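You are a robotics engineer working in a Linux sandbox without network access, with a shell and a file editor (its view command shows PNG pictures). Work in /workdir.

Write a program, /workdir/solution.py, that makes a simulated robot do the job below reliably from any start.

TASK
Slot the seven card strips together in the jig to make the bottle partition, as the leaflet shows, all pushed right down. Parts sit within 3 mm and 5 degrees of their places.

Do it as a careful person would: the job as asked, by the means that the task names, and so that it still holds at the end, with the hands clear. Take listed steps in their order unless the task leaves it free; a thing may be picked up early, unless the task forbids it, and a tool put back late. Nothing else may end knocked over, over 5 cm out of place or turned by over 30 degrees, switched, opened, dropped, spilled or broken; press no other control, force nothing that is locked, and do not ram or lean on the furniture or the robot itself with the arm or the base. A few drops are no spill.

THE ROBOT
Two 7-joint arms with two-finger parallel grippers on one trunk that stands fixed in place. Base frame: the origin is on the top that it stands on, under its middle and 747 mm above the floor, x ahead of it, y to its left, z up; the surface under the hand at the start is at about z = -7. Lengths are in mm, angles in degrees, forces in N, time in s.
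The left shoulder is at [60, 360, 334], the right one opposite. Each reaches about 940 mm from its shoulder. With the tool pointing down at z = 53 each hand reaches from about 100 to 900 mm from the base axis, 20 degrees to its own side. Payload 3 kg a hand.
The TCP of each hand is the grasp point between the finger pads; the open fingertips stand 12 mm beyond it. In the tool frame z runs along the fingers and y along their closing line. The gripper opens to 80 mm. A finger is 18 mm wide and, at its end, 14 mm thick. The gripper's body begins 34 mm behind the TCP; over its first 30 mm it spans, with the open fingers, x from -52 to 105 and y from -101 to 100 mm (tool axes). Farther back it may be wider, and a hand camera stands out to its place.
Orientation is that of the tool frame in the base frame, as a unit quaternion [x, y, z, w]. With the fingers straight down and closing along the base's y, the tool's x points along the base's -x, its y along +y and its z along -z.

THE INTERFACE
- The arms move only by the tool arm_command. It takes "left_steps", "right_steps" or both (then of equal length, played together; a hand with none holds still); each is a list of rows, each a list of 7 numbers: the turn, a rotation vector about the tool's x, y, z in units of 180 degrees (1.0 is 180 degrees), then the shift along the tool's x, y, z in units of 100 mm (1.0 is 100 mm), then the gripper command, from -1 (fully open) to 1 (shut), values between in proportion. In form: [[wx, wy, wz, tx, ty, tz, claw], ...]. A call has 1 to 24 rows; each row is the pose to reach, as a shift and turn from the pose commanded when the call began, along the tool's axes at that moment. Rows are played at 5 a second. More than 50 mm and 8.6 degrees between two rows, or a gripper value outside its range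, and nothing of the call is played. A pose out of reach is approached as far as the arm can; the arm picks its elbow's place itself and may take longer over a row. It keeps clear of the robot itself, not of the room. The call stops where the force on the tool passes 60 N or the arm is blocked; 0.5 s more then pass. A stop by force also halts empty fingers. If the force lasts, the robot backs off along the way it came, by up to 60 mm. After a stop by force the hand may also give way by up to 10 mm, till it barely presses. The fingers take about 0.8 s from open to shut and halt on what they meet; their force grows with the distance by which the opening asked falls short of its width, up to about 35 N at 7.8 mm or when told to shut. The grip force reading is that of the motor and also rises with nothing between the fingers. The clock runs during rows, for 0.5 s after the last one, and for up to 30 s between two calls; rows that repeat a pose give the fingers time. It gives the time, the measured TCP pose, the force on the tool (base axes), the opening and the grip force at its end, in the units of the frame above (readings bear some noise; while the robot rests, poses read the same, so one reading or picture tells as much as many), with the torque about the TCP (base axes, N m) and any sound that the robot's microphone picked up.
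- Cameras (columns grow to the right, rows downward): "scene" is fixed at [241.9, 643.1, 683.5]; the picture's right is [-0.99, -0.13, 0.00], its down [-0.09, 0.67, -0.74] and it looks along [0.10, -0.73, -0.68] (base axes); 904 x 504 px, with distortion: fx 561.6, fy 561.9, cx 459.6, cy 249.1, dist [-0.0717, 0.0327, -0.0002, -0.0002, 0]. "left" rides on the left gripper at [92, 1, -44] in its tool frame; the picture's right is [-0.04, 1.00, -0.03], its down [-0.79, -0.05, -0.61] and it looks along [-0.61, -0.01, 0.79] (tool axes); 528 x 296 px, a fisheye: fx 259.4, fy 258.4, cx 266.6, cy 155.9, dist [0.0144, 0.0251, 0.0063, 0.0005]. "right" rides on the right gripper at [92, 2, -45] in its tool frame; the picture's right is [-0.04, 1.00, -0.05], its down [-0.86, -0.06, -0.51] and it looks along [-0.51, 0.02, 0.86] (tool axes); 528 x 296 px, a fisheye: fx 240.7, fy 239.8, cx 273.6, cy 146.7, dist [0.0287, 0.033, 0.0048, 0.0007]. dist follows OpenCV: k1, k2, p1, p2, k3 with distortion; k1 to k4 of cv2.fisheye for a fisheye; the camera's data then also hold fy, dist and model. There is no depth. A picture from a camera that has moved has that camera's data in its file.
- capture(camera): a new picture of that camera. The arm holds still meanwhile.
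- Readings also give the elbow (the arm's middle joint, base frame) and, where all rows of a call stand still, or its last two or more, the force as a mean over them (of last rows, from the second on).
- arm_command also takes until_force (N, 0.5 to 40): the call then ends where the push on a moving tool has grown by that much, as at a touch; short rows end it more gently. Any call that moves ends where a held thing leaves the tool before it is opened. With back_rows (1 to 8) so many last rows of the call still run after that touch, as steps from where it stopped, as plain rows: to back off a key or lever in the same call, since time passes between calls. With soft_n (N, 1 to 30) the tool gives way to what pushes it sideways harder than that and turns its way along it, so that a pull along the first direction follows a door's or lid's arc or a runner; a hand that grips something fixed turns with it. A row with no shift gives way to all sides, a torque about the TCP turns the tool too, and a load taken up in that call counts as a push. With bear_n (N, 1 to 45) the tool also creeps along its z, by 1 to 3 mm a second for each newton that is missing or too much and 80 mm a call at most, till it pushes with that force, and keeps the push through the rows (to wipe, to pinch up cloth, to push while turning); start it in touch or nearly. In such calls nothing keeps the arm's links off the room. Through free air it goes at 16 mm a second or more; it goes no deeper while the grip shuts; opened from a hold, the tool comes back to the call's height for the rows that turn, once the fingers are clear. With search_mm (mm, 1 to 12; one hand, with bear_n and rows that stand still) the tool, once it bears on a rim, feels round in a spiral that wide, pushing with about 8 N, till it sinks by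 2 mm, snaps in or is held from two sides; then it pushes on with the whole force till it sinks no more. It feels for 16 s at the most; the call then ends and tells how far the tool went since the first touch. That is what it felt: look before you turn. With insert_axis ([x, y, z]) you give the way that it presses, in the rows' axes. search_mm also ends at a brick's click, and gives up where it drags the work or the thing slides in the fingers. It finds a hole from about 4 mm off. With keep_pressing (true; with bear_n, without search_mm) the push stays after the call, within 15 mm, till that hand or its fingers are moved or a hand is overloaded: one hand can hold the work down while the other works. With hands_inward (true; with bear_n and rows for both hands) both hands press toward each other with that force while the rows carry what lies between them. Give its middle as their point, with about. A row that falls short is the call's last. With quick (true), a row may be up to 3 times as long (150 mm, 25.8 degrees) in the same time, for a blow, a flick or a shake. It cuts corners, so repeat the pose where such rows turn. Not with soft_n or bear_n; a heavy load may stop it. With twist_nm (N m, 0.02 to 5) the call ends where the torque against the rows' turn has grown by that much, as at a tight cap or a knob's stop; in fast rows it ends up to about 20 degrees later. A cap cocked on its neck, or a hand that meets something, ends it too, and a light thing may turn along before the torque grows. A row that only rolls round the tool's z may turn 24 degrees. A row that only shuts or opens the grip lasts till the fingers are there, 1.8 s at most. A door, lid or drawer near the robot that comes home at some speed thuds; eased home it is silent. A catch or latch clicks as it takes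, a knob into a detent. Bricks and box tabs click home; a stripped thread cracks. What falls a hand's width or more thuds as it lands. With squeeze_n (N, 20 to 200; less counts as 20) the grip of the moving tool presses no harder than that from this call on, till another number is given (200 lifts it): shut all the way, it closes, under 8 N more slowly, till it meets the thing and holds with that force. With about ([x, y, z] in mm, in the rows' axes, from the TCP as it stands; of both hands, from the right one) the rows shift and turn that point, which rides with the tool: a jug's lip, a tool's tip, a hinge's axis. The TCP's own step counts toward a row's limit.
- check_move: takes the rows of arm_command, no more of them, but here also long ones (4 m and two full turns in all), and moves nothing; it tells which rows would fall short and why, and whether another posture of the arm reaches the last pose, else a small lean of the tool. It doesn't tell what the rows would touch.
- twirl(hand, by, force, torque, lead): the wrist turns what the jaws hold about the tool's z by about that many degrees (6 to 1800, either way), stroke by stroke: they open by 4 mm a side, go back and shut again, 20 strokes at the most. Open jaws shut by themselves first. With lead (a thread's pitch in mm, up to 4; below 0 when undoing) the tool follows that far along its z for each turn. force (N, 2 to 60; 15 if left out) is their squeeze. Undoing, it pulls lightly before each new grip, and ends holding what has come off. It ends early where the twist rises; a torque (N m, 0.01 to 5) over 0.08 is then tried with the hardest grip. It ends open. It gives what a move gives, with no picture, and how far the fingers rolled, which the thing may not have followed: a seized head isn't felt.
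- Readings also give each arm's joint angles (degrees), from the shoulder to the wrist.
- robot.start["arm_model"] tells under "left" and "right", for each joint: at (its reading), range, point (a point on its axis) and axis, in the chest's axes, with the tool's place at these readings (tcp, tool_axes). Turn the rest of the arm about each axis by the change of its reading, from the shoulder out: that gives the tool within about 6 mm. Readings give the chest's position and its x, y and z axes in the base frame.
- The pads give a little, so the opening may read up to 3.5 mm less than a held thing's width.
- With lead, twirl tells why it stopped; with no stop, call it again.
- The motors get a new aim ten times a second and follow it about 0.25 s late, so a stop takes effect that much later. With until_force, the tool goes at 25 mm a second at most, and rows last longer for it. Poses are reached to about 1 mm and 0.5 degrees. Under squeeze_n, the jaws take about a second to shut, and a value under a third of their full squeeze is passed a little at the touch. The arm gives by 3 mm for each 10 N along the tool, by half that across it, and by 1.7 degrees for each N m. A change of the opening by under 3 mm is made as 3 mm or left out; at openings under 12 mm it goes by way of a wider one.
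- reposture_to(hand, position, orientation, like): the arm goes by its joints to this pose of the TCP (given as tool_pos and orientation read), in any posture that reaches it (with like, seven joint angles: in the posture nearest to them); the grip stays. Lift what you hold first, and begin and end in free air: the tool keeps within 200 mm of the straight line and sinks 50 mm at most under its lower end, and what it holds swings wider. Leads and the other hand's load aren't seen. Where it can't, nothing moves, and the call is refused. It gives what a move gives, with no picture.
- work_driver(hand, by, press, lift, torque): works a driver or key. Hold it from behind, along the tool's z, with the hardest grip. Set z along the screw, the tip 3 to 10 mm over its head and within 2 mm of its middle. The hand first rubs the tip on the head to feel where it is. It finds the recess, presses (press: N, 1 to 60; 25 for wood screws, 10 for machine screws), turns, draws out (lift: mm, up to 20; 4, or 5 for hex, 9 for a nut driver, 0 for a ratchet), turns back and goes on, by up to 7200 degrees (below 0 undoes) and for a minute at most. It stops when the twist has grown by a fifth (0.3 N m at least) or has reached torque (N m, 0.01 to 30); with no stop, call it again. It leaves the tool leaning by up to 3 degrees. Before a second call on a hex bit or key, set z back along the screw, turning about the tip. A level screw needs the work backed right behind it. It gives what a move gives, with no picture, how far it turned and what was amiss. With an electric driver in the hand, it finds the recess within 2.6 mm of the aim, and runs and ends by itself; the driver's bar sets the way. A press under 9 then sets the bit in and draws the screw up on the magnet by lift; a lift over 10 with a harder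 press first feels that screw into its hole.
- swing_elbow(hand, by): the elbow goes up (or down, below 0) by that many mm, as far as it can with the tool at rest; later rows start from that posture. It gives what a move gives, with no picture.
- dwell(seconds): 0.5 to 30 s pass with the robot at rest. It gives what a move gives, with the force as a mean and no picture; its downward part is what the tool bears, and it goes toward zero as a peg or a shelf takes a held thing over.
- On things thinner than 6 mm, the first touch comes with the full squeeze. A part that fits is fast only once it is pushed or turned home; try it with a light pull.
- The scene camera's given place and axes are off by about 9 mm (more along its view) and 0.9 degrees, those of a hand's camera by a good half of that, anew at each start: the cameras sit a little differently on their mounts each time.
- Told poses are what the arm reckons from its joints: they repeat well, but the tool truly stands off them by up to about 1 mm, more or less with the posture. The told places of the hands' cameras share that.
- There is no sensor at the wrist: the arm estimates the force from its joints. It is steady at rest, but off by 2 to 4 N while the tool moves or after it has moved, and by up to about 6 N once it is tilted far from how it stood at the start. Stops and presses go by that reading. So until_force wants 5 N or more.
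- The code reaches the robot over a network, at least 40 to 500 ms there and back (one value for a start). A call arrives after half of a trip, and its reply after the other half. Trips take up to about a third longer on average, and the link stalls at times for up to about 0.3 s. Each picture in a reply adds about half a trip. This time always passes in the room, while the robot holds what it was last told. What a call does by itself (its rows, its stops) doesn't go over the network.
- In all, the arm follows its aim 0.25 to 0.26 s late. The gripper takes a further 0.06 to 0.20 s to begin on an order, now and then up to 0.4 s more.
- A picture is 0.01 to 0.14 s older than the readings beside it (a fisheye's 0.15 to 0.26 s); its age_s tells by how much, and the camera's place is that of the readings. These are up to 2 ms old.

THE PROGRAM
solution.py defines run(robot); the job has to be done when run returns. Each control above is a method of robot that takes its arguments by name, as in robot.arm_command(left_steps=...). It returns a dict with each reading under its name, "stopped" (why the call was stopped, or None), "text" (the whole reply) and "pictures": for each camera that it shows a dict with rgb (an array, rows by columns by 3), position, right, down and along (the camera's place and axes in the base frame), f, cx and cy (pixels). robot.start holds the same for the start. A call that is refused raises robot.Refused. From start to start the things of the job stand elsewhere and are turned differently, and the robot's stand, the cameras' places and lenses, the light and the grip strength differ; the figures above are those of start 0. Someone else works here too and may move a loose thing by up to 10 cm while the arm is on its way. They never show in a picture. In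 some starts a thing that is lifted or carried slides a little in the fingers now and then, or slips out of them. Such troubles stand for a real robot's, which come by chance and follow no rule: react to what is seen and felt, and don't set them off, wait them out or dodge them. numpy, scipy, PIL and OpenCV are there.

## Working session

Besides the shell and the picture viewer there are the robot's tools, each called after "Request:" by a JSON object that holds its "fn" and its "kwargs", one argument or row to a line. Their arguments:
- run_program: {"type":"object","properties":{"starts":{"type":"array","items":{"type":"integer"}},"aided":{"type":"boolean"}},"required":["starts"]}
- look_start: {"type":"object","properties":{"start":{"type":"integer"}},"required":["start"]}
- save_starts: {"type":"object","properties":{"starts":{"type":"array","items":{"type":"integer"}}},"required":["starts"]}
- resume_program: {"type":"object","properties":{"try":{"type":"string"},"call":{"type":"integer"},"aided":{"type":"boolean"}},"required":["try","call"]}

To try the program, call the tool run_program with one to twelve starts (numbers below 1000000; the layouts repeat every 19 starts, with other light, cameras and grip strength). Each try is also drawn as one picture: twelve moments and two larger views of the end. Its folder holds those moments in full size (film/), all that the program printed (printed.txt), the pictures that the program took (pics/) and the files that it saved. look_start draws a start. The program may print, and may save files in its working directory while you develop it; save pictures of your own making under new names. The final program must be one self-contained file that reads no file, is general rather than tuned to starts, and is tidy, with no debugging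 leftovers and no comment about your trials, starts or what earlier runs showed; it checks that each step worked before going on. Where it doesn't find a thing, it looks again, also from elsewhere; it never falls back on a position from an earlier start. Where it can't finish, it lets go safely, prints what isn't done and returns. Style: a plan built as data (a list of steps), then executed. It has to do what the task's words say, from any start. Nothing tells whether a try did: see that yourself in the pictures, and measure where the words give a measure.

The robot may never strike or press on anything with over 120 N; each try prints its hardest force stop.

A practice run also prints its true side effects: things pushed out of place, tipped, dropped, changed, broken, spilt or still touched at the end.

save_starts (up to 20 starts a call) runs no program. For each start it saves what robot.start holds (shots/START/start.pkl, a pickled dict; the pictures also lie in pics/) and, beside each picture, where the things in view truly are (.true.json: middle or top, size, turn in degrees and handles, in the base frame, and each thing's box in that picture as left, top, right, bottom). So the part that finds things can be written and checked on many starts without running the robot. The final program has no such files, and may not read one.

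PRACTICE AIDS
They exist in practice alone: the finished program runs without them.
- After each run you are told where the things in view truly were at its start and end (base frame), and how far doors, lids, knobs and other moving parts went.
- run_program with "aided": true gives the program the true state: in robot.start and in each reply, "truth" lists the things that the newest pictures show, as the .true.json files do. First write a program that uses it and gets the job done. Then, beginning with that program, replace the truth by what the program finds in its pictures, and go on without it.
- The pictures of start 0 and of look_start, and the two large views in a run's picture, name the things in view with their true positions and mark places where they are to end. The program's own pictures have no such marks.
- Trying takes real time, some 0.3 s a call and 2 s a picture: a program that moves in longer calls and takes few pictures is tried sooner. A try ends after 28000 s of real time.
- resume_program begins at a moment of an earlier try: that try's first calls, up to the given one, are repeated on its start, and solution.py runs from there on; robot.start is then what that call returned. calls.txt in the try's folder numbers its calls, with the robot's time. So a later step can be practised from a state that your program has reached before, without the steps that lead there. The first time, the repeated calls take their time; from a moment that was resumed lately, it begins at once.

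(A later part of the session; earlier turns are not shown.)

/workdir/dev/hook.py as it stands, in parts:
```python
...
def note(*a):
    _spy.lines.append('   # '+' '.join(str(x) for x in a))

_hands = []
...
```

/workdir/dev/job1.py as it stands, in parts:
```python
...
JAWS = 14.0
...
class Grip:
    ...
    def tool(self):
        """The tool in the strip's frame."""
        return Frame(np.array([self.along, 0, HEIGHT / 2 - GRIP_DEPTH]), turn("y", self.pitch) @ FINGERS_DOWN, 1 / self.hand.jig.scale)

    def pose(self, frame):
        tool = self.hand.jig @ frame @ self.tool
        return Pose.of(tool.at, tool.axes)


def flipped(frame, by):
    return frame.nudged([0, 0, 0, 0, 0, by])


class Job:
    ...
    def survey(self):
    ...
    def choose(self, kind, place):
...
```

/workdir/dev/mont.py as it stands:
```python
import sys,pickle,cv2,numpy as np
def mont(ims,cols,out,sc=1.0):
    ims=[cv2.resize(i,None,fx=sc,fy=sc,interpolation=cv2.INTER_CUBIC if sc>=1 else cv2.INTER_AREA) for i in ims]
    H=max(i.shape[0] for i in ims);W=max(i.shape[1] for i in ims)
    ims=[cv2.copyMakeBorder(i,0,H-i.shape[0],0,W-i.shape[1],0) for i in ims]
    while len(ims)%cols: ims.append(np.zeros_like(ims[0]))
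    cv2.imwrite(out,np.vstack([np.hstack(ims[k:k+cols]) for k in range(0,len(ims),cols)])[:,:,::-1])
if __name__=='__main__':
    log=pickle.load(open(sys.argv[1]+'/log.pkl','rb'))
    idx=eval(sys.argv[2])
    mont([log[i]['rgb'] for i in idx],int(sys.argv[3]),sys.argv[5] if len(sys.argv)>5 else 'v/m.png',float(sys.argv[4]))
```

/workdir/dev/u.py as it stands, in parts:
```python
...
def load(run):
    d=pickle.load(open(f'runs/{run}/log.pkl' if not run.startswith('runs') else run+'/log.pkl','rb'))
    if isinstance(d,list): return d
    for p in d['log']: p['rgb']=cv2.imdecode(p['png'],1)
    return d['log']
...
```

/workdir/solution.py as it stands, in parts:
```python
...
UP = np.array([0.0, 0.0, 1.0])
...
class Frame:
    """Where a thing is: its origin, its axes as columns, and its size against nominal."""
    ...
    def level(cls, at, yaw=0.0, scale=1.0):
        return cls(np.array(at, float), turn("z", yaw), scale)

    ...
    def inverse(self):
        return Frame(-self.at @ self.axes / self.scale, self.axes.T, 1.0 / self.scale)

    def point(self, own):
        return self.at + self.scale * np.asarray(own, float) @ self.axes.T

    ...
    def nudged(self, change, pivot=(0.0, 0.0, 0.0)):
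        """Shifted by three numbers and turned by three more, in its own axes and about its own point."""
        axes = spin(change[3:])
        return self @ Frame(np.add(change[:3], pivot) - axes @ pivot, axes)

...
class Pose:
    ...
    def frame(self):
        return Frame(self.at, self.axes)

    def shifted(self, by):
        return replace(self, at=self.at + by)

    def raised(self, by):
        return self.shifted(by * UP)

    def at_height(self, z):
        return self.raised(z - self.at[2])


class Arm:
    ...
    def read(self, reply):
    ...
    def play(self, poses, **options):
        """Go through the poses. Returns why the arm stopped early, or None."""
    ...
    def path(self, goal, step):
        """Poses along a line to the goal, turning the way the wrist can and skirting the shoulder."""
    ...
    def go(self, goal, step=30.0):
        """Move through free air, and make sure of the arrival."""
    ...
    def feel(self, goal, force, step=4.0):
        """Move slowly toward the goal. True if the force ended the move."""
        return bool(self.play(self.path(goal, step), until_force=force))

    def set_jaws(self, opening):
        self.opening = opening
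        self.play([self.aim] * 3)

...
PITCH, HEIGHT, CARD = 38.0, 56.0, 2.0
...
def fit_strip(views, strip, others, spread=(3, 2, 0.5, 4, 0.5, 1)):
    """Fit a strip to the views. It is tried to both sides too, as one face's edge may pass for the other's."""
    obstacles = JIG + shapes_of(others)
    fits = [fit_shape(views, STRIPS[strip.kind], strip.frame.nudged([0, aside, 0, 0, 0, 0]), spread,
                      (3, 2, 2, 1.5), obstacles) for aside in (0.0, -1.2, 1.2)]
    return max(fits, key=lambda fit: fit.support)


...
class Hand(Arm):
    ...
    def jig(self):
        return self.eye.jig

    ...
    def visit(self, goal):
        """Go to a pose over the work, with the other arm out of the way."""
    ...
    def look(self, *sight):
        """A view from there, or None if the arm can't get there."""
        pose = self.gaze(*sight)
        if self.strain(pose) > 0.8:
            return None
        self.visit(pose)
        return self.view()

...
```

```bash
cd /workdir && cat src/50_strips.py src/60_hand.py dev/job1.py dev/hook.py
```

```text
# ---------------------------------------------------------------- finding the strips

@dataclass(frozen=True, eq=False)
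class Strip:
    """A strip and where it is in the jig's frame."""
    kind: str
    frame: Frame


def shapes_of(strips):
    return sum((STRIPS[strip.kind].placed(strip.frame) for strip in strips), NOTHING)


def outline_dots(kind):
    """Points on a strip's outline: close together on the ends and slots, which tell most."""
    edges = strip_shape(kind, 0.0).edges
    edges = edges[:len(edges) // 3]
    along, _, up = np.abs(edges[:, 1] - edges[:, 0]).T
    return dots(edges, (along / 14.0 + up / np.where(up > 40.0, 4.0, 12.0) + 0.3).astype(int))


def fit_strip(views, strip, others, spread=(3, 2, 0.5, 4, 0.5, 1)):
    """Fit a strip to the views. It is tried to both sides too, as one face's edge may pass for the other's."""
    obstacles = JIG + shapes_of(others)
    fits = [fit_shape(views, STRIPS[strip.kind], strip.frame.nudged([0, aside, 0, 0, 0, 0]), spread,
                      (3, 2, 2, 1.5), obstacles) for aside in (0.0, -1.2, 1.2)]
    return max(fits, key=lambda fit: fit.support)


def find_standing(views, middle, reach, known):
    """The strips that stand on edge, crosswise to the jig, about a point of a rack."""
    base = Frame.level([*middle, RACK_Z + HEIGHT / 2])
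    changes = grid(around(reach[0], 1.0), around(reach[1], 1.0), 0, 0, 0, 0)
    worths = []
    for kind in LENGTH:
        points, ways = outline_dots(kind)
        upper = points[:, 2] > -12.0
        clearness = np.mean([rate(view, points[upper], ways[upper], base, changes) for view in views], 0)
        worths.append((clearness - 0.15) * upper.sum())
    worths, found = np.array(worths), []
    while worths.max() > 4.5:
        kind, best = np.unravel_index(worths.argmax(), worths.shape)
        found.append(Strip(list(LENGTH)[kind], base.nudged(changes[best])))
        worths[:, np.abs(changes[:, 1] - changes[best, 1]) < 20.0] = 0.0
    fits = [fit_strip(views, strip, [*known, *(other for other in found if other is not strip)]) for strip in found]
    return [Strip(strip.kind, fit.frame) for strip, fit in zip(found, fits) if fit.support > 0.45]


# ---------------------------------------------------------------- an arm with its camera, at the jig

# Corners of the hand and the wrist, in the tool's frame.
HAND_HULL = np.vstack([grid((-10, 10), (-55, 55), 12), grid((-32, 32), (-101, 101), -36), grid(-52, (-30, 30), -34),
                       grid(115, (-22, 22), (-32, -70)), grid((-50, 50), (-50, 50), (-110, -210))])
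LEAFLET_FOOT, LEAFLET_LEAN = 100.0, 0.5       # the room that is left for the leaflet behind the jig
TRAVEL_Z = 105.0                              # of the empty hand, over all strips

# Views that show a camera the jig: heading, slant of the line of sight, distance, and step to the side.
JIG_VIEWS = [(0, 8, 260, 0), (-45, 30, 215, 0), (-90, 0, 220, 0), (-135, 20, 215, 0), (-90, 38, 200, 0),
             (0, 12, 210, 130), (0, 38, 200, 0), (0, 12, 210, -130), (45, 15, 215, 0)]


class Hand(Arm):
    """An arm that looks and moves in the jig's frame."""

    def __init__(self, robot, side):
        super().__init__(robot, side)
        self.camera = self.pose.frame.inverse @ told_camera(robot.start["pictures"][side])
        self.eye = self.partner = None

    @property
    def jig(self):
        return self.eye.jig

    @property
    def tool(self):
        """The tool's frame in the jig's."""
        return self.jig.inverse @ self.pose.frame

    def overhang(self, pose):
        """How far the hand would reach into the leaflet's room."""
        x, _, z = ((pose.frame.point(HAND_HULL) - self.jig.at) @ self.jig.axes).T
        return np.max((x - LEAFLET_FOOT - LEAFLET_LEAN * (z - TABLE_Z))[z < CRUISE_Z - 40.0], initial=0.0)

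    def cleared(self, pose):
        return pose.shifted(-self.overhang(pose) * self.jig.axes[:, 0]) if self.eye else pose

    def visit(self, goal):
        """Go to a pose over the work, with the other arm out of the way."""
        self.partner.park()
        floor = self.jig.at[2] + TRAVEL_Z
        if self.aim.at[2] < floor - 5.0:
            self.go(self.aim.at_height(floor), 20.0)
        if self.aim.at[2] > CRUISE_Z - 10.0:
            self.go(self.within(goal.at_height(CRUISE_Z)), 40.0)
        self.go(goal.at_height(max(goal.at[2], floor)))
        self.lift_elbow()

    def picture(self):
        self.play([self.aim])
        return self.robot.capture(camera=self.side)["pictures"][self.side]

    def view(self):
        return self.eye.view(self.picture(), self.pose.frame, self.gap)

    def gaze(self, target, heading, slant, distance, aside=0.0):
        """The pose that shows the camera a point of the jig's frame."""
        own_slant = np.degrees(np.arctan2(-self.camera.axes[0, 2], self.camera.axes[2, 2]))
        pose = Pose(self.jig.point(target), self.jig.yaw + heading, own_slant - slant)
        offset = turn("ZY", [pose.heading, -slant]) @ [0.0, aside, distance]
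        return self.cleared(self.within(pose.shifted(offset - pose.axes @ self.camera.at)))

    def look(self, *sight):
        """A view from there, or None if the arm can't get there."""
        pose = self.gaze(*sight)
        if self.strain(pose) > 0.8:
            return None
        self.visit(pose)
        return self.view()

    def study_jig(self, rough, others=NOTHING):
        """Look at the jig from all round, till the camera's mount and the jig's place are known."""
        self.eye = Eye(rough)
        for heading in (0.0, -45.0 * self.sign, -90.0 * self.sign):
            view = self.look(ORIGIN.at, heading, 8.0, 280.0)
            jig = view and spot_jig(view.picture, rough.at, 260.0, 3.0, (0.9, 0.95, 1.0, 1.05))
            if jig:
                break
        else:
            raise Trouble(f"the {self.side} camera does not see the jig")
        self.eye = Eye(jig)
        for heading, *sight in JIG_VIEWS:
            view = self.look(ORIGIN.at, self.sign * heading, *sight)
            if view:
                self.eye.learn(view, others)
        if len(self.eye.sightings) < 5:
            raise Trouble(f"the {self.side} camera does not make out the jig")


GRIP_DEPTH = 11.0
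JAWS = 14.0


@dataclass(frozen=True, eq=False)
class Grip:
    hand: Hand
    along: float
    pitch: float
    flip: float
    place_flip: float

    @property
    def tool(self):
        """The tool in the strip's frame."""
        return Frame(np.array([self.along, 0, HEIGHT / 2 - GRIP_DEPTH]), turn("y", self.pitch) @ FINGERS_DOWN, 1 / self.hand.jig.scale)

    def pose(self, frame):
        tool = self.hand.jig @ frame @ self.tool
        return Pose.of(tool.at, tool.axes)


def flipped(frame, by):
    return frame.nudged([0, 0, 0, 0, 0, by])


class Job:
    def __init__(self, robot):
        self.robot = robot
        self.hands = H = [Hand(robot, 'left'), Hand(robot, 'right')]; H[0].partner, H[1].partner = H[1], H[0]
        self.loose, self.seated = [], []

    def survey(self):
        rough = spot_jig(self.robot.start['pictures']['scene'], np.array([350, 0, 5.]), 700, 6)
        for h in self.hands: h.park()
        for h in self.hands:
            self.robot.tag = 'jig'; h.study_jig(rough)
            note('eye', h.side, h.jig.at.round(2), round(h.jig.yaw, 2), round(h.jig.scale, 4), len(h.eye.sightings))
            self.robot.tag = 'rack'
            views = [h.look([0, 205*h.sign, 50], 0, 8, 190, aside) for aside in (-125*h.sign, 125*h.sign)]
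            self.loose += find_standing([v for v in views if v], (0, 210*h.sign), (60, 80), [])
        note('found', [(s.kind, s.frame.at) for s in self.loose])

    def choose(self, kind, place):
        best = None
        for strip in self.loose:
            if strip.kind != kind: continue
            for option in itertools.product(self.hands, (0, PITCH, -PITCH) if kind == 'long' else (PITCH/2, -PITCH/2), (0, 10, 20, -8), (0, 180), (0, 180)):
                g = Grip(*option)
                P = g.pose(flipped(strip.frame, g.flip)), g.pose(flipped(place, g.place_flip))
                st = max(g.hand.strain(p.raised(z)) for p in P for z in (0, 90))
                cost = 10*st+100*(st > 1)+abs(g.pitch)/10+abs(g.along)/40+4*(g.along < 0)+(g.flip > 0)+(kind == 'short' and g.place_flip > 0)+sum(g.hand.overhang(p) for p in P)+sum(abs(g.hand.span(p)-470) for p in P)/300
                if best is None or cost < best[0]: best = cost, strip, g
        note('plan', kind, best[1].frame.at, best[2].hand.side, best[2].along, best[2].pitch, best[2].flip, best[2].place_flip, round(best[0], 1))
        return best[1:]

    def in_hand(self, g, kind, tag):
        h = g.hand; self.robot.tag = f'{tag} {kind} {g.along} {g.pitch}'
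        view = h.view(); guess = h.tool @ g.tool.inverse
        fit = fit_shape([view], STRIPS[kind], guess, (0.7, .5, 2, .3, 2, .3), (6, 4, 3, 2, 1.5), pivot=g.tool.at)
        note('inhand', tag, guess.change_to(fit.frame), round(fit.support, 2))
        return view, Strip(kind, guess)

    def place(self, kind, place):
        strip, g = self.choose(kind, place); h = g.hand
        self.loose.remove(strip); h.opening = JAWS; self.robot.tag = 'strip'
        views = [h.look(strip.frame.at+25*UP, 0, 12, 165, aside) for aside in (95*h.sign, -95*h.sign)]
        fit = fit_strip([v for v in views if v], strip, self.loose+self.seated)
        note('refit', strip.frame.change_to(fit.frame), round(fit.support, 2))
        f0 = flipped(fit.frame, g.flip); up = lambda f, z: f.nudged([0, 0, z, 0, 0, 0])
        h.visit(g.pose(up(f0, 70))); h.go(g.pose(up(f0, 30)))
        h.feel(g.pose(f0), 10); h.set_jaws(0)
        note('grip miss', f0.change_to(h.tool @ g.tool.inverse))
        g = replace(g, along=f0.inverse.point(h.tool.at)[0])
        self.in_hand(g, kind, 'gripped')
        h.go(g.pose(up(f0, 20)), 5); h.go(g.pose(up(f0, 90)), 15)
        f1 = flipped(place, g.place_flip)
        h.visit(g.pose(up(f1, 86)))
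        z0 = 40 if kind == 'long' else 70
        h.go(g.pose(up(f1, z0)), 10)
        view, held = self.in_hand(g, kind, 'over')
        fit = fit_shape([view], JIG, ORIGIN, (.5, .5, .5, .05, .05, .15), (3, 2, 1.5), shapes_of(self.seated+self.loose+[held]))
        note('local jig', ORIGIN.change_to(fit.frame), round(fit.support, 2))
        f1 = fit.frame @ f1
        home = g.pose(f1); note('home', h.jig.axes.T @ (home.at-h.jig.at))
        off = np.zeros(3)
        for z in (z0-6, z0-11):
            off[:2] += .8*(home.at-h.pose.at)[:2]
            h.play([home.shifted(off).raised(z)]*2)
        line = h.aim
        for attempt in range(6):
            h.play(h.path(line.at_height(home.at[2]-3), 4), until_force=8)
            height = h.pose.at[2]-home.at[2]; note('height', round(height, 1))
            if height < (1.5 if kind == 'long' else 9): break
            z = h.aim.at[2]
            h.play([line.at_height(z).shifted(turn('z', 45*k)[:, 0]*(1+.3*attempt)) for k in range(17)]+[line.at_height(z)]*2)
        else:
            print('JAM', kind, place.at, height); raise Trouble('jam')
        if kind == 'short':
            h.play(h.path(line.at_height(home.at[2]-7), 2), until_force=15)
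        print(kind[0], h.side[0], attempt, 'h%.1f' % (h.pose.at[2]-home.at[2]), end='; ')
        h.play([h.aim.at_height(h.pose.at[2])]*2)
        h.set_jaws(JAWS); h.go(home.raised(60), 15)
        self.seated.append(Strip(kind, place)); self.robot.tag = 'placed'; h.view()


def run(robot):
    job = Job(robot); job.survey()
    for x in (PITCH, 0, -PITCH): job.place('long', Frame.level([x, 0, HEIGHT/2], 90))
    for y in (.5, -.5, 1.5, -1.5): job.place('short', Frame.level([0, y*PITCH, HEIGHT/2]))
    robot.tag = 'final'; h = min(job.hands, key=lambda h: h.aim.at[2])
    for hd in (45, -45): h.look(30*UP, hd, 25, 200)
    for h in job.hands: h.park()

SHOWQ = False
np.set_printoptions(suppress=True, precision=2, linewidth=200)
import pickle as _pickle, time as _time, traceback as _tb
class _Spy:
    def __init__(s, robot):
        s._r = robot; s.start = robot.start; s.Refused = robot.Refused; s.log = []; s.lines = []; s.last = robot.start; s.tag = ''; s.n = 0; s.seen = []
        if 'left' not in s.start.get('pictures', {}) or 'right' not in s.start['pictures']:
            s.start = dict(s.start); s.start['pictures'] = {c: robot.capture(camera=c)['pictures'][c] for c in ('left', 'right', 'scene')}
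    def __getattr__(s, name):
        f = getattr(s._r, name)
        def call(**kw):
            r = f(**kw); s.n += 1
            if name == 'capture':
                c = kw['camera']; p = dict(r['pictures'][c]); p['side'] = c; p['tag'] = s.tag; p['n'] = s.n
                p['truth'] = r.get('truth'); p['read'] = {k: v for k, v in s.last.items() if k.startswith(('left_', 'right_'))}
                p['eye'] = {h.side: (h.eye.first_guess.at, h.eye.first_guess.yaw, h.eye.first_guess.scale, h.eye.values.copy()) for h in _hands if h.eye}.get(c)
                p['png'] = cv2.imencode('.png', p.pop('rgb'))[1]
                s.log.append(p); s.lines.append(f'{s.n} capture {c} #{len(s.log)-1} {s.tag}')
            elif name == 'check_move':
                s.lines.append(f"{s.n} check {r['text'][:300]}")
            else:
                s.last = r
                for side in ('left', 'right'):
                    if side+'_steps' in kw or kw.get('hand') == side:
                        o = {k: v for k, v in kw.items() if not k.endswith('_steps')}
                        extra = [l for l in r['text'].split('\n') if not l.startswith(('left', 'right', 'time', 'chest', 'stopped', 'truth'))]
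                        P = Pose.of(r[side+'_tool_pos'], Rotation.from_quat(r[side+'_orientation']).as_matrix())
                        h = [h for h in _hands if h.side == side and h.eye]
                        J = Frame.level(h[0].jig.at, h[0].jig.yaw) if h else ORIGIN
                        f1 = lambda v: '['+' '.join('%.1f' % x for x in v)+']'
                        tr = ''
                        T = [t for t in r.get('truth') or [] if 'strip' in t['name']]
                        if T:
                            t = min(T, key=lambda t: norm(t['centre']-P.at+15*UP))
                            if norm(t['centre']-P.at) < 70 and r[side+'_finger_gap'] < 4:
                                tr = ' in%s t%d' % (f1(turn('z', P.heading).T @ (t['centre']-P.at)), t['tilt']); T.remove(t)
                            for t in T:
                                key = (*t['centre'], t['tilt'])
                                if not any(np.abs(np.subtract(key, k)).max() < 1.5 for k in s.seen):
                                    s.seen.append(key); tr += ' NEW%s%s y%d t%d' % (t['name'][0], f1(J.inverse.point(t['centre'])), (t['yaw']-J.yaw+45) % 180-45, t['tilt'])
                        s.lines.append(f"{s.n} t{r['time']:.0f} {name[:3]} {side[0]} {f1(J.inverse.point(P.at))} h{wrap(P.heading-J.yaw):.1f} p{P.pitch:.1f} b{P.bank:.1f} F{f1(r[side+'_wrist_force'] @ J.axes)} g{r[side+'_finger_gap']}{tr} {' '.join(f'{k[:5]}={v}' for k, v in o.items())} {('STOP '+r['stopped'].split('):')[-1][:40]) if r['stopped'] else ''} {extra or ''}" + (f" q{[round(x) for x in r[side+'_joint angles']]}" if SHOWQ else ''))
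            return r
        return call
_run = run
def run(robot):
    spy = _Spy(robot); t0 = _time.time(); c0 = _time.process_time()
    globals()['_spy'] = spy
    try:
        _run(spy)
    except Exception:
        print(_tb.format_exc()[-900:])
    finally:
        _pickle.dump({'log': spy.log, 'truth': robot.start.get('truth')}, open('log.pkl', 'wb'))
        open('trace.txt', 'w').write('\n'.join(spy.lines)+'\n')
        print('real %.0f cpu %.0f' % (_time.time()-t0, _time.process_time()-c0))
def note(*a):
    _spy.lines.append('   # '+' '.join(str(x) for x in a))

_hands = []
_hi = Hand.__init__
def _hinit(self, *a):
    _hi(self, *a); _hands.append(self)
Hand.__init__ = _hinit
```

```bash
cd /workdir && cat dev/lib.py dev/u.py; grep -n "plan" -A70 runs/014_start18/trace.txt | head -120 | cut -c1-200
```

```text
import sys,glob,json,re,time; sys.path.insert(0,'dev')
for f in sorted(glob.glob('src/*.py')): exec(compile(open(f).read(),f,'exec'))
from u import *
np.set_printoptions(suppress=True,linewidth=200,precision=2)
def start(n): return pickle.load(open(f'shots/{n}/start.pkl','rb'))
def truth(n):
    o={}
    for f in glob.glob(f'shots/{n}/pics/*.true.json'):
        d=json.load(open(f)); d=d if isinstance(d,list) else d.get('things',d)
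        for t in d: o[tuple(t['centre'])]=t
    return list(o.values())
def true_jig(T):
    T=[t for t in T if 'strip' in t['name']]
    if len(T)!=7: return None
    C=np.array([t['centre'] for t in T]); yaw=np.median([(t['yaw']+90)%180-90 for t in T]); M=turn('z',yaw)
    q=C@M; q=q[np.argsort(q[:,1])]
    s=np.mean([t['size'][0]/(174 if 'long' in t['name'] else 136) for t in T])
    return Frame.level(M@[(np.median(q[:4,0])+np.median(q[4:,0]))/2,(q[:4,1].sum()+205*4+q[4:,1].sum()-600)/7,q[:,2].mean()-24*s],yaw,s)
def draw(view,shape,frame,others=NOTHING,sc=2,col=(0,255,0),im=None,spacing=3):
    if im is None: im=cv2.resize((255*(view.picture['rgb']/255)**.7).astype(np.uint8),None,fx=sc,fy=sc,interpolation=cv2.INTER_CUBIC)
    p,_=view.sample(shape,frame,others,spacing)
    for u,v in (view.project(frame.point(p))+.5)*sc-.5: im[int(round(v)),int(round(u))]=col
    return im
def tool(p):
    r=p['read']; s=p['side']; return Frame(np.array(r[s+'_tool_pos']),Rotation.from_quat(r[s+'_orientation']).as_matrix()), r[s+'_finger_gap']
HOME=Frame.level([0,0,0])
def rect(view,o,ex,ey,xr,yr,res=0.12,g=5):
    xs=np.arange(xr[0],xr[1],res); ys=np.arange(yr[1],yr[0],-res)
    P=o+xs[None,:,None]*np.array(ex,float)+ys[:,None,None]*np.array(ey,float)
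    im=cv2.remap(view.picture['rgb'].astype(np.float32),view.project(P).astype(np.float32),None,cv2.INTER_CUBIC)
    im=np.clip(255*(np.maximum(im,0)/np.percentile(im,99))**.7,0,255).astype(np.uint8)
    for x in np.arange(np.ceil(xr[0]/g)*g,xr[1],g):
        for y in np.arange(np.ceil(yr[0]/g)*g,yr[1],g):
            cv2.circle(im,(int((x-xr[0])/res),int((yr[1]-y)/res)),2 if x%(2*g)==0 and y%(2*g)==0 else 1,(255,0,0) if x==0 or y==0 else (0,255,0),-1)
    return im
DBG={}
def eye_of(p):
    at,yaw,s,v=p['eye']; e=Eye(Frame.level(at,yaw,s)); e.values=v; e.jig=e.frames(v,ORIGIN)[0]; return e
def view_of(p): return eye_of(p).view(p,*tool(p))
import pickle,cv2,numpy as np,glob,sys
from mont import mont
def load(run):
    d=pickle.load(open(f'runs/{run}/log.pkl' if not run.startswith('runs') else run+'/log.pkl','rb'))
    if isinstance(d,list): return d
    for p in d['log']: p['rgb']=cv2.imdecode(p['png'],1)
    return d['log']
def lab(im,t):
    im=im.copy(); cv2.putText(im,t,(4,14),0,.45,(255,255,0),1); return im
if __name__=='__main__':
    L=load(sys.argv[1]); idx=eval(sys.argv[2])
    mont([lab(L[i]['rgb'],f"{i} {L[i]['tag']}") for i in idx],int(sys.argv[3]),sys.argv[5] if len(sys.argv)>5 else 'v/m1.png',float(sys.argv[4]))
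82:   # plan long [   0.39 -201.41   24.73] left 0 0 0 180 0.4
83-79 t113 arm r [79.1 -302.0 349.0] h-0.2 p28.0 b0.0 F[0.4 1.7 0.0] g80.1   
84-80 t116 arm r [250.5 -572.5 348.4] h12.9 p0.1 b-0.1 F[0.9 -0.1 0.0] g80.1   
85-81 t120 arm l [38.9 -98.7 349.0] h0.1 p18.3 b-0.1 F[1.5 0.7 -0.1] g13.8   
86-82 t123 arm l [37.9 -97.3 139.3] h0.3 p18.3 b-0.0 F[2.2 1.0 0.6] g13.8   
87-83 t124 arm l [37.9 -97.3 139.5] h0.3 p18.3 b-0.0 F[2.2 0.9 0.5] g13.8   
88-84 capture left #23 strip
89-85 t126 arm l [37.8 -287.6 139.0] h0.3 p18.3 b-0.0 F[1.2 0.2 -1.6] g13.8   
90-86 t127 arm l [37.9 -287.4 139.3] h0.3 p18.3 b-0.0 F[1.2 0.2 -1.6] g13.8   
91-87 capture left #24 strip
92-   # refit [-0.3  -0.52  0.03 -0.81  0.08  0.13] 0.69
93-88 t130 arm l [0.4 -187.8 104.8] h-0.0 p-0.0 b-0.3 F[2.2 -0.6 -0.6] g13.8   
94-89 t131 arm l [0.5 -189.0 67.5] h-0.0 p-0.0 b-0.1 F[1.7 0.9 0.4] g13.8   
95-90 t134 arm l [0.8 -188.9 39.2] h-0.0 p-0.0 b-0.2 F[2.5 0.7 0.6] g13.8 until=10  
96-91 t135 arm l [0.8 -188.9 39.2] h-0.0 p-0.0 b-0.2 F[2.4 0.6 0.7] g1.9 in[-0.7 -0.3 -15.9] t0   
97-   # grip miss [ 0.71  0.27 -0.07  0.08  0.09 -0.02]
98-92 t136 arm l [0.8 -188.9 39.2] h-0.0 p-0.0 b-0.2 F[2.5 0.6 0.7] g1.9 in[-0.7 -0.3 -15.9] t0   
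99-93 capture left #25 gripped long 0.7367147471281434 0
100-   # inhand gripped [-0.26 -0.    1.83 -0.32 -0.19  0.04] 0.7
101-94 t138 arm l [0.3 -188.9 58.1] h-0.0 p-0.0 b-0.2 F[1.2 2.0 -1.1] g1.9 in[-0.2 -0.3 -15.8] t0   
102-95 t140 arm l [0.4 -188.5 123.7] h-0.0 p-0.1 b-0.2 F[0.2 0.0 -0.1] g1.9 in[-0.3 -0.6 -16.4] t0   
103-96 t144 arm l [36.3 -0.6 122.9] h-89.8 p0.2 b-0.1 F[1.0 -1.3 -0.5] g1.9 in[-0.4 0.7 -15.6] t0   
104-97 t146 arm l [35.5 -1.0 80.1] h-90.4 p-0.3 b-0.1 F[0.7 0.9 0.6] g1.9 in[-0.5 0.6 -15.8] t0   
105-98 t146 arm l [35.6 -0.8 80.1] h-90.4 p-0.3 b-0.1 F[0.6 0.9 0.6] g1.9 in[-0.4 0.5 -15.8] t0   
106-99 capture left #26 over long 0.7367147471281434 0
107-   # inhand over [ 0.44 -0.18  0.2  -0.15 -0.02  0.07] 0.73
108-   # local jig [ 0.15 -0.23  0.28 -0.02 -0.01 -0.01] 0.85
109-   # home [35.74 -0.89 42.43]
110-100 t148 arm l [36.4 -0.8 76.6] h-90.4 p-0.3 b-0.1 F[0.8 0.3 0.4] g1.9 in[-0.6 0.7 -16.3] t0   
111-101 t149 arm l [35.4 -1.0 71.2] h-89.8 p0.2 b-0.1 F[1.3 0.1 1.4] g1.9 in[-0.6 0.7 -15.9] t0   
112-102 t151 arm l [35.8 -0.9 56.7] h-89.8 p0.2 b-0.1 F[-0.3 0.3 -0.2] g1.9 in[-0.5 0.3 -15.4] t0 until=8 STOP  the force on the tool changed by as muc 
113-   # height 14.3
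114-103 t156 arm l [36.0 -0.7 57.5] h-90.0 p-0.1 b0.2 F[0.7 1.1 -1.1] g1.9 in[-0.2 0.2 -16.2] t0   
115-104 t158 arm l [35.7 -0.6 43.3] h-90.0 p-0.1 b0.2 F[0.7 0.4 -0.5] g1.9 in[-0.2 0.4 -16.0] t0 until=8 STOP  the force on the tool changed by as muc 
116-   # height 0.9
117-105 t159 arm l [35.7 -0.6 43.3] h-90.0 p-0.1 b0.2 F[0.4 0.6 0.0] g1.9 in[-0.2 0.4 -16.0] t0   
118-106 t161 arm l [35.7 -0.6 43.3] h-90.0 p-0.1 b0.2 F[0.8 0.3 -0.4] g13.9 NEWl[36.1 -0.4 27.3] y89 t0   
119-107 t162 arm l [35.4 -1.2 101.5] h-90.0 p-0.1 b0.2 F[1.2 1.3 0.0] g13.9   
120-108 t163 arm l [35.5 -1.3 101.4] h-90.0 p-0.1 b0.2 F[1.1 1.3 0.0] g13.9   
121-109 capture left #27 placed
122:   # plan long [   0.28 -167.58   24.63] left 0 0 0 180 0.6
123-110 t168 arm l [37.1 -66.6 140.0] h0.0 p18.3 b0.0 F[2.4 1.3 -2.2] g13.9   
124-111 t168 arm l [37.1 -66.5 139.9] h-0.1 p18.3 b0.0 F[2.3 1.2 -2.2] g13.9   
125-112 capture left #28 strip
126-113 t171 arm l [37.5 -255.9 139.8] h-0.1 p18.3 b0.1 F[1.4 2.8 -0.9] g13.9   
127-114 t172 arm l [37.5 -255.9 139.8] h-0.1 p18.3 b0.0 F[1.4 2.8 -0.9] g13.9   
128-115 capture left #29 strip
129-   # refit [-0.16 -0.24 -0.18 -0.18 -0.12  0.32] 0.63
130-116 t174 arm l [-0.8 -157.4 105.2] h0.1 p-0.1 b-0.5 F[0.9 1.1 1.0] g13.9   
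131-117 t176 arm l [-0.4 -156.5 67.0] h0.1 p0.1 b-0.4 F[1.0 0.9 -0.2] g13.9   
132-118 t178 arm l [0.4 -157.6 38.5] h0.1 p0.1 b0.1 F[1.2 -0.0 1.0] g13.9 until=10  
133-119 t180 arm l [0.7 -157.4 38.9] h0.1 p0.1 b0.1 F[1.4 0.8 1.2] g1.9 in[-0.6 0.1 -15.6] t0   
134-   # grip miss [ 0.54 -0.16 -0.05  0.29  0.23 -0.09]
135-120 t181 arm l [0.7 -157.4 38.9] h0.1 p0.1 b0.1 F[1.5 0.7 1.1] g1.9 in[-0.6 0.1 -15.6] t0   
136-121 capture left #30 gripped long 0.6091581440911131 0
137-   # inhand gripped [-0.1   0.45  1.56 -0.11 -0.32  0.06] 0.73
138-122 t183 arm l [-0.2 -157.3 57.9] h0.1 p-0.4 b-0.4 F[1.7 1.1 -0.8] g1.9 in[0.2 -0.1 -15.6] t1   
139-123 t185 arm l [0.1 -156.7 123.2] h0.2 p-0.2 b-0.3 F[1.2 1.3 0.3] g1.9 in[-0.3 0.3 -15.9] t0   
140-124 t188 arm l [-0.0 -0.2 123.1] h-89.8 p-0.0 b-0.2 F[1.8 -1.1 -0.7] g1.9 in[0.2 0.2 -15.8] t0   
141-125 t190 arm l [-0.4 -0.7 79.8] h-89.8 p0.1 b-0.1 F[0.8 1.2 0.0] g1.9 in[-0.1 -0.3 -15.5] t0   
142-126 t191 arm l [-0.5 -0.6 79.9] h-89.8 p0.1 b-0.1 F[0.7 1.2 0.0] g1.9 in[-0.0 -0.3 -15.6] t0   
143-127 capture left #31 over long 0.6091581440911131 0
144-   # inhand over [ 0.6  -0.19  0.65 -0.12 -0.34 -0.1 ] 0.73
145-   # local jig [ 0.25  0.07  0.21 -0.01 -0.    0.01] 0.84
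146-   # home [ 0.24 -0.5  42.36]
147-128 t193 arm l [0.5 0.3 76.2] h-89.8 p0.1 b-0.1 F[0.8 1.2 -0.5] g1.9 in[-0.5 0.5 -15.9] t0   
148-129 t194 arm l [0.4 -0.5 71.4] h-89.8 p0.1 b-0.1 F[0.6 1.7 0.5] g1.9 in[-0.4 0.7 -16.1] t0   
149-130 t196 arm l [0.7 -0.7 62.2] h-90.0 p0.1 b-0.1 F[0.7 1.3 2.0] g1.9 in[-0.5 0.5 -15.9] t0 until=8 STOP  the force on the tool changed by as muc 
150-   # height 19.8
151-131 t200 arm l [0.7 -0.9 62.6] h-90.0 p0.1 b-0.1 F[0.4 -0.0 0.2] g1.9 in[0.3 0.7 -15.3] t0   
152-132 t202 arm l [1.0 -0.7 62.3] h-89.8 p0.1 b-0.1 F[1.3 0.4 0.8] g1.9 in[0.4 0.4 -16.0] t0 until=8 STOP  the force on the tool changed by as muc 
153-   # height 19.9
154-133 t206 arm l [0.7 -1.0 62.7] h-90.0 p0.1 b-0.1 F[1.2 0.2 0.9] g1.9 in[0.2 0.7 -15.4] t0   
155-134 t207 arm l [1.0 -0.8 62.5] h-89.8 p0.1 b-0.1 F[1.5 1.5 -0.3] g1.9 in[0.3 0.4 -16.2] t0 until=8 STOP  the force on the tool changed by as muc 
156-   # height 20.1
157-135 t212 arm l [0.8 -0.9 62.4] h-90.1 p-0.4 b0.3 F[0.6 0.2 -0.7] g1.9 in[0.3 0.6 -16.1] t1   
158-136 t213 arm l [0.4 -0.5 61.8] h-90.1 p-0.4 b0.3 F[1.8 0.9 -0.1] g1.9 in[-0.2 -0.2 -15.5] t1 until=8 STOP  the force on the tool changed by as muc 
159-   # height 19.4
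160-137 t218 arm l [0.9 -0.5 61.9] h-90.1 p-0.0 b-0.2 F[-0.4 2.4 -0.8] g1.9 in[-0.4 0.3 -15.6] t1   
161-138 t219 arm l [1.2 -0.4 61.4] h-90.1 p0.1 b-0.2 F[-0.4 3.6 1.3] g1.9 in[-0.2 -0.0 -16.1] t1 until=8 STOP  the force on the tool changed by as muc 
162-   # height 19.0
163-139 t223 arm l [0.6 -0.6 61.6] h-89.8 p-0.2 b0.1 F[1.7 2.2 0.8] g1.9 in[-0.4 0.6 -15.3] t1   
164-140 t224 arm l [0.4 -0.5 61.3] h-90.0 p-0.2 b0.0 F[0.6 1.8 -0.7] g1.9 in[-0.4 0.7 -16.0] t1 until=8 STOP  the force on the tool changed by as muc 
165-   # height 18.9
166-141 t229 arm l [0.7 -0.9 62.1] h-89.8 p0.2 b-0.0 F[0.0 4.3 1.0] g1.9 in[0.3 0.7 -15.8] t0   
```

View /workdir/start0/pics/000_scene.png

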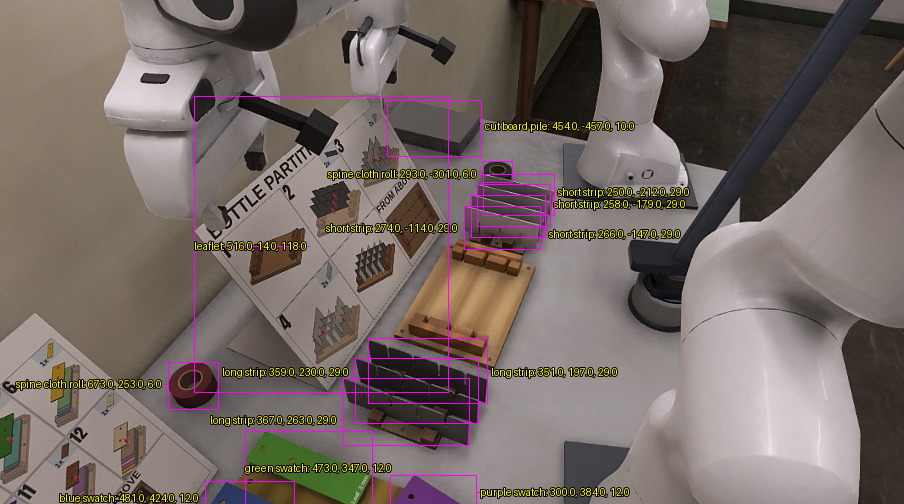

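```bash
cd /workdir && cat >> dev/hook.py <<'EOF'

import io as _io, base64 as _b64
_states = {}
class _P(_pickle.Pickler):
    def persistent_id(self, o):
        if isinstance(o, type) and globals().get(o.__name__) is o and o is not Rotation: return o.__name__
        if o is _spy: return '_spy'
class _U(_pickle.Unpickler):
    def persistent_load(self, name): return globals()[name]
def checkpoint(what, label=''):
    f = _io.BytesIO(); _P(f).dump(what); _states[_spy.n] = f.getvalue(); note('CHECKPOINT', _spy.n, label)
    _pickle.dump(_states, open('states.pkl', 'wb'))
def restore():
    if 'RESUME' not in globals(): return None
    what = _U(_io.BytesIO(_b64.b64decode(RESUME))).load()
    _hands[:] = (what[0] if isinstance(what, tuple) else what).hands
    return what
EOF
python3 - <<'EOF'
s=open('/workdir/dev/hook.py').read()
s=s.replace("""F{f1(r[side+'_wrist_force'] @ J.axes)} g""","""F{f1(r[side+'_wrist_force'] @ J.axes)}{' T'+f1(10*np.array(r[side+'_torque']) @ J.axes) if SHOWT else ''} g""").replace("SHOWQ = False","SHOWQ = False; SHOWT = True")
open('/workdir/dev/hook.py','w').write(s)
EOF
cat > dev/build.py <<'EOF'
import sys,glob,pickle,base64
# usage: build.py dev1.py [dev2.py ...] [RUN:CALL]
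src=''.join(open(f).read() for f in sorted(glob.glob('src/*.py')))
res=''
for a in sys.argv[1:]:
    if ':' in a:
        run,n=a.split(':'); res="\nRESUME = %r\n"%base64.b64encode(pickle.load(open(f'runs/{run}/states.pkl','rb'))[int(n)])
    else: src+='\n'+open(a).read()
open('solution.py','w').write(src+open('dev/hook.py').read()+res)
compile(open('solution.py').read(),'solution.py','exec')
EOF
cat > dev/x1.py <<'EOF'

def up(f, z): return f.nudged([0, 0, z, 0, 0, 0])
def fetch(self, kind, place):
        strip, g = self.choose(kind, place); h = g.hand
        self.loose.remove(strip); h.opening = JAWS; self.robot.tag = 'strip'
        views = [h.look(strip.frame.at+25*UP, 0, 12, 165, aside) for aside in (95*h.sign, -95*h.sign)]
        fit = fit_strip([v for v in views if v], strip, self.loose+self.seated)
        f0 = flipped(fit.frame, g.flip)
        h.visit(g.pose(up(f0, 70))); h.go(g.pose(up(f0, 30)))
        h.feel(g.pose(f0), 10); h.set_jaws(0)
        g = replace(g, along=f0.inverse.point(h.tool.at)[0])
        h.go(g.pose(up(f0, 20)), 5); h.go(g.pose(up(f0, 90)), 15)
        f1 = flipped(place, g.place_flip)
        h.visit(g.pose(up(f1, 86)))
        return g, g.pose(f1)

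def run(robot):
    job = Job(robot); job.survey(); checkpoint(job, 'surveyed')
    g, home = fetch(job, 'long', Frame.level([0, 0, HEIGHT/2], 90)); h = g.hand
    h.go(home.raised(36)); checkpoint((job, g, home), 'over')
    A = h.jig.axes
    for dx, dy in [(0, y) for y in (0, .5, -.5, 1, -1, 1.5, -1.5, 2, -2)]+[(x, 0) for x in (.5, -.5, 1, -1, 1.5, -1.5, 2, -2)]:
        line = home.shifted(A @ [dx, dy, 0])
        h.go(line.raised(45)); h.go(line.raised(32), 5)
        h.play(h.path(line.raised(6), 4), until_force=6)
        print((dx, dy), ((h.pose.at-home.at) @ A).round(1), (h.force @ A).round(1), h.gap)
        h.go(h.aim.at_height(home.at[2]+36), 6)
    h.go(home.raised(36))
EOF
python3 dev/build.py dev/job1.py dev/x1.py
```

```text
(no output)
```

Request:
{"fn": "run_program", "kwargs": {
  "starts": [18,1],
  "aided": true
}}

```text
start 18: the program ran to its end; ended at 252 s after 164 calls; force stops 0; side effects: part long is still touched; picture: runs/015_start18/film.png
truly, at the start (base frame, mm): long strip middle [210.0, -219.0, 24.0], turned -13.0 degrees; long strip middle [237.0, -129.0, 24.0], turned 167.0 degrees; long strip middle [230.0, -160.0, 24.0], turned -13.0 degrees; short strip middle [317.0, 220.0, 24.0], turned 167.0 degrees; short strip middle [310.0, 189.0, 24.0], turned -13.0 degrees; short strip middle [223.0, -191.0, 24.0], turned -13.0 degrees; short strip middle [324.0, 251.0, 24.0], turned -13.0 degrees; spine cloth roll middle [585.0, 287.0, 3.0], turned -122.0 degrees; green swatch middle [429.0, 339.0, 9.0], turned -103.0 degrees; blue swatch middle [423.0, 416.0, 9.0], turned -104.0 degrees; leaflet middle [502.0, -9.0, 118.0], turned -95.0 degrees; leaflet middle [673.0, 528.0, 118.0], turned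 -103.0 degrees; orange swatch middle [467.0, 499.0, 9.0], turned -120.0 degrees; cut board pile middle [454.0, -371.0, 47.0], turned 29.0 degrees; spine cloth roll middle [318.0, -323.0, 3.0], turned -150.0 degrees; purple swatch middle [269.0, 375.0, 9.0], turned -103.0 degrees
truly, at the end (base frame, mm): long strip middle [210.0, -219.0, 24.0], turned -13.0 degrees; long strip middle [237.0, -129.0, 24.0], turned 167.0 degrees; long strip middle [272.0, 23.0, 63.0], turned -103.0 degrees; short strip middle [317.0, 220.0, 24.0], turned 167.0 degrees; short strip middle [310.0, 189.0, 24.0], turned -13.0 degrees; short strip middle [223.0, -191.0, 24.0], turned -13.0 degrees; short strip middle [324.0, 251.0, 24.0], turned -13.0 degrees; leaflet middle [502.0, -9.0, 118.0], turned -95.0 degrees; purple swatch middle [269.0, 375.0, 9.0], turned -103.0 degrees; green swatch middle [429.0, 339.0, 9.0], turned -103.0 degrees; spine cloth roll middle [318.0, -323.0, 3.0], turned -150.0 degrees; cut board pile middle [454.0, -371.0, 47.0], turned 29.0 degrees; blue swatch middle [423.0, 416.0, 9.0], turned -104.0 degrees; cream swatch middle [255.0, 468.0, 9.0], turned -127.0 degrees
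(0, 0) [0.  0.  6.4] [1.6 0.2 1.7] 1.9
(0, 0.5) [ 0.5  0.4 16.5] [-0.1  1.   0.3] 1.9
(0, -0.5) [ 0.8 -0.7 21. ] [1.2 2.1 0.8] 1.9
(0, 1) [0.  0.6 5.6] [ 1.9 -0.3  0.4] 1.9
(0, -1) [ 0.3 -0.7 21.4] [0.9 1.6 1.5] 1.9
(0, 1.5) [0. 1. 6.] [-0.1 -1.2  1.3] 1.9
(0, -1.5) [ 0.3 -2.  22.7] [0.8 2.8 2. ] 1.9
(0, 2) [0.2 1.2 7. ] [ 1.1 -2.   3.9] 1.9
(0, -2) [ 0.5 -1.5 22.1] [ 2.  -0.1  0.2] 1.9
(0.5, 0) [ 0.9 -0.2 20.6] [ 1.1  0.8 -0.4] 1.9
(-0.5, 0) [-0.3  0.  20.5] [ 1.4  0.1 -1.2] 1.9
(1, 0) [ 1.4 -0.3 20. ] [0.8 0.2 0.6] 1.9
(-1, 0) [-0.   0.3 18.9] [ 1.7  0.9 -0.5] 1.9
(1.5, 0) [ 1.8 -0.2 19.4] [-0.7  2.2  0. ] 1.9
(-1.5, 0) [-1.2 -0.4 19.6] [ 1.1  1.8 -0.5] 1.9
(2, 0) [ 1.9 -0.2 19.5] [ 1.1 -1.4  0.3] 1.9
(-2, 0) [-1.6 -0.1 19.5] [2.3 3.2 1. ] 1.9
real 236 cpu 6

start 1: the program ran to its end; ended at 117 s after 94 calls; force stops 0; side effects: none; picture: runs/015_start1/film.png
truly, at the start (base frame, mm): long strip middle [299.0, 264.0, 27.0], turned 3.0 degrees; long strip middle [305.0, 233.0, 27.0], turned 4.0 degrees; long strip middle [303.0, 201.0, 27.0], turned 3.0 degrees; short strip middle [321.0, -125.0, 27.0], turned 3.0 degrees; short strip middle [323.0, -156.0, 27.0], turned 3.0 degrees; short strip middle [324.0, -188.0, 27.0], turned 3.0 degrees; short strip middle [326.0, -219.0, 27.0], turned 3.0 degrees; leaflet middle [577.0, 38.0, 128.0], turned -80.0 degrees; spine cloth roll middle [573.0, 334.0, 7.0], turned -130.0 degrees; cut board pile middle [551.0, -345.0, 13.0], turned -29.0 degrees; green swatch middle [373.0, 366.0, 13.0], turned -73.0 degrees; spine cloth roll middle [388.0, -280.0, 7.0], turned -91.0 degrees; blue swatch middle [351.0, 452.0, 13.0], turned -78.0 degrees; purple swatch middle [212.0, 369.0, 13.0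], turned -87.0 degrees; orange swatch middle [364.0, 526.0, 13.0], turned -82.0 degrees; leaflet middle [558.0, 627.0, 128.0], turned -87.0 degrees
truly, at the end (base frame, mm): long strip middle [299.0, 264.0, 27.0], turned 3.0 degrees; long strip middle [305.0, 233.0, 27.0], turned 4.0 degrees; long strip middle [302.0, 202.0, 27.0], turned 3.0 degrees; short strip middle [321.0, -125.0, 27.0], turned 3.0 degrees; short strip middle [323.0, -156.0, 27.0], turned 3.0 degrees; green swatch middle [373.0, 366.0, 13.0], turned -73.0 degrees; purple swatch middle [212.0, 369.0, 13.0], turned -87.0 degrees; blue swatch middle [351.0, 452.0, 13.0], turned -78.0 degrees; cream swatch middle [196.0, 444.0, 13.0], turned -87.0 degrees; leaflet middle [577.0, 38.0, 128.0], turned -80.0 degrees; spine cloth roll middle [573.0, 334.0, 7.0], turned -130.0 degrees; leaflet middle [558.0, 627.0, 128.0], turned -87.0 degrees; orange swatch middle [364.0, 526.0, 13.0], turned -82.0 degrees; red swatch middle [214.0, 521.0, 13.0], turned -87.0 degrees; title cover middle [176.0, 693.0, 13.0], turned -87.0 degrees; binding nut middle [134.0, 607.0, -1.0], turned 148.0 degrees
Traceback (most recent call last):
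  File "solution.py", line 923, in run
    _run(spy)
    ~~~~^^^^^
  File "solution.py", line 864, in run
    g, home = fetch(job, 'long', Frame.level([0, 0, HEIGHT/2], 90)); h = g.hand
              ~~~~~^^^^^^^^^^^^^^^^^^^^^^^^^^^^^^^^^^^^^^^^^^^^^^^^
  File "solution.py", line 857, in fetch
    h.go(g.pose(up(f0, 20)), 5); h.go(g.pose(up(f0, 90)), 15)
                                 ~~~~^^^^^^^^^^^^^^^^^^^^^^^^
  File "solution.py", line 229, in go
    raise Trouble(f"the {self.side} arm was {stopped}")
<run_path>.Trouble: the right arm was stopped in row 4 (right hand): the held thing left the tool; the commanded pose is now the measured one

real 81 cpu 6
```

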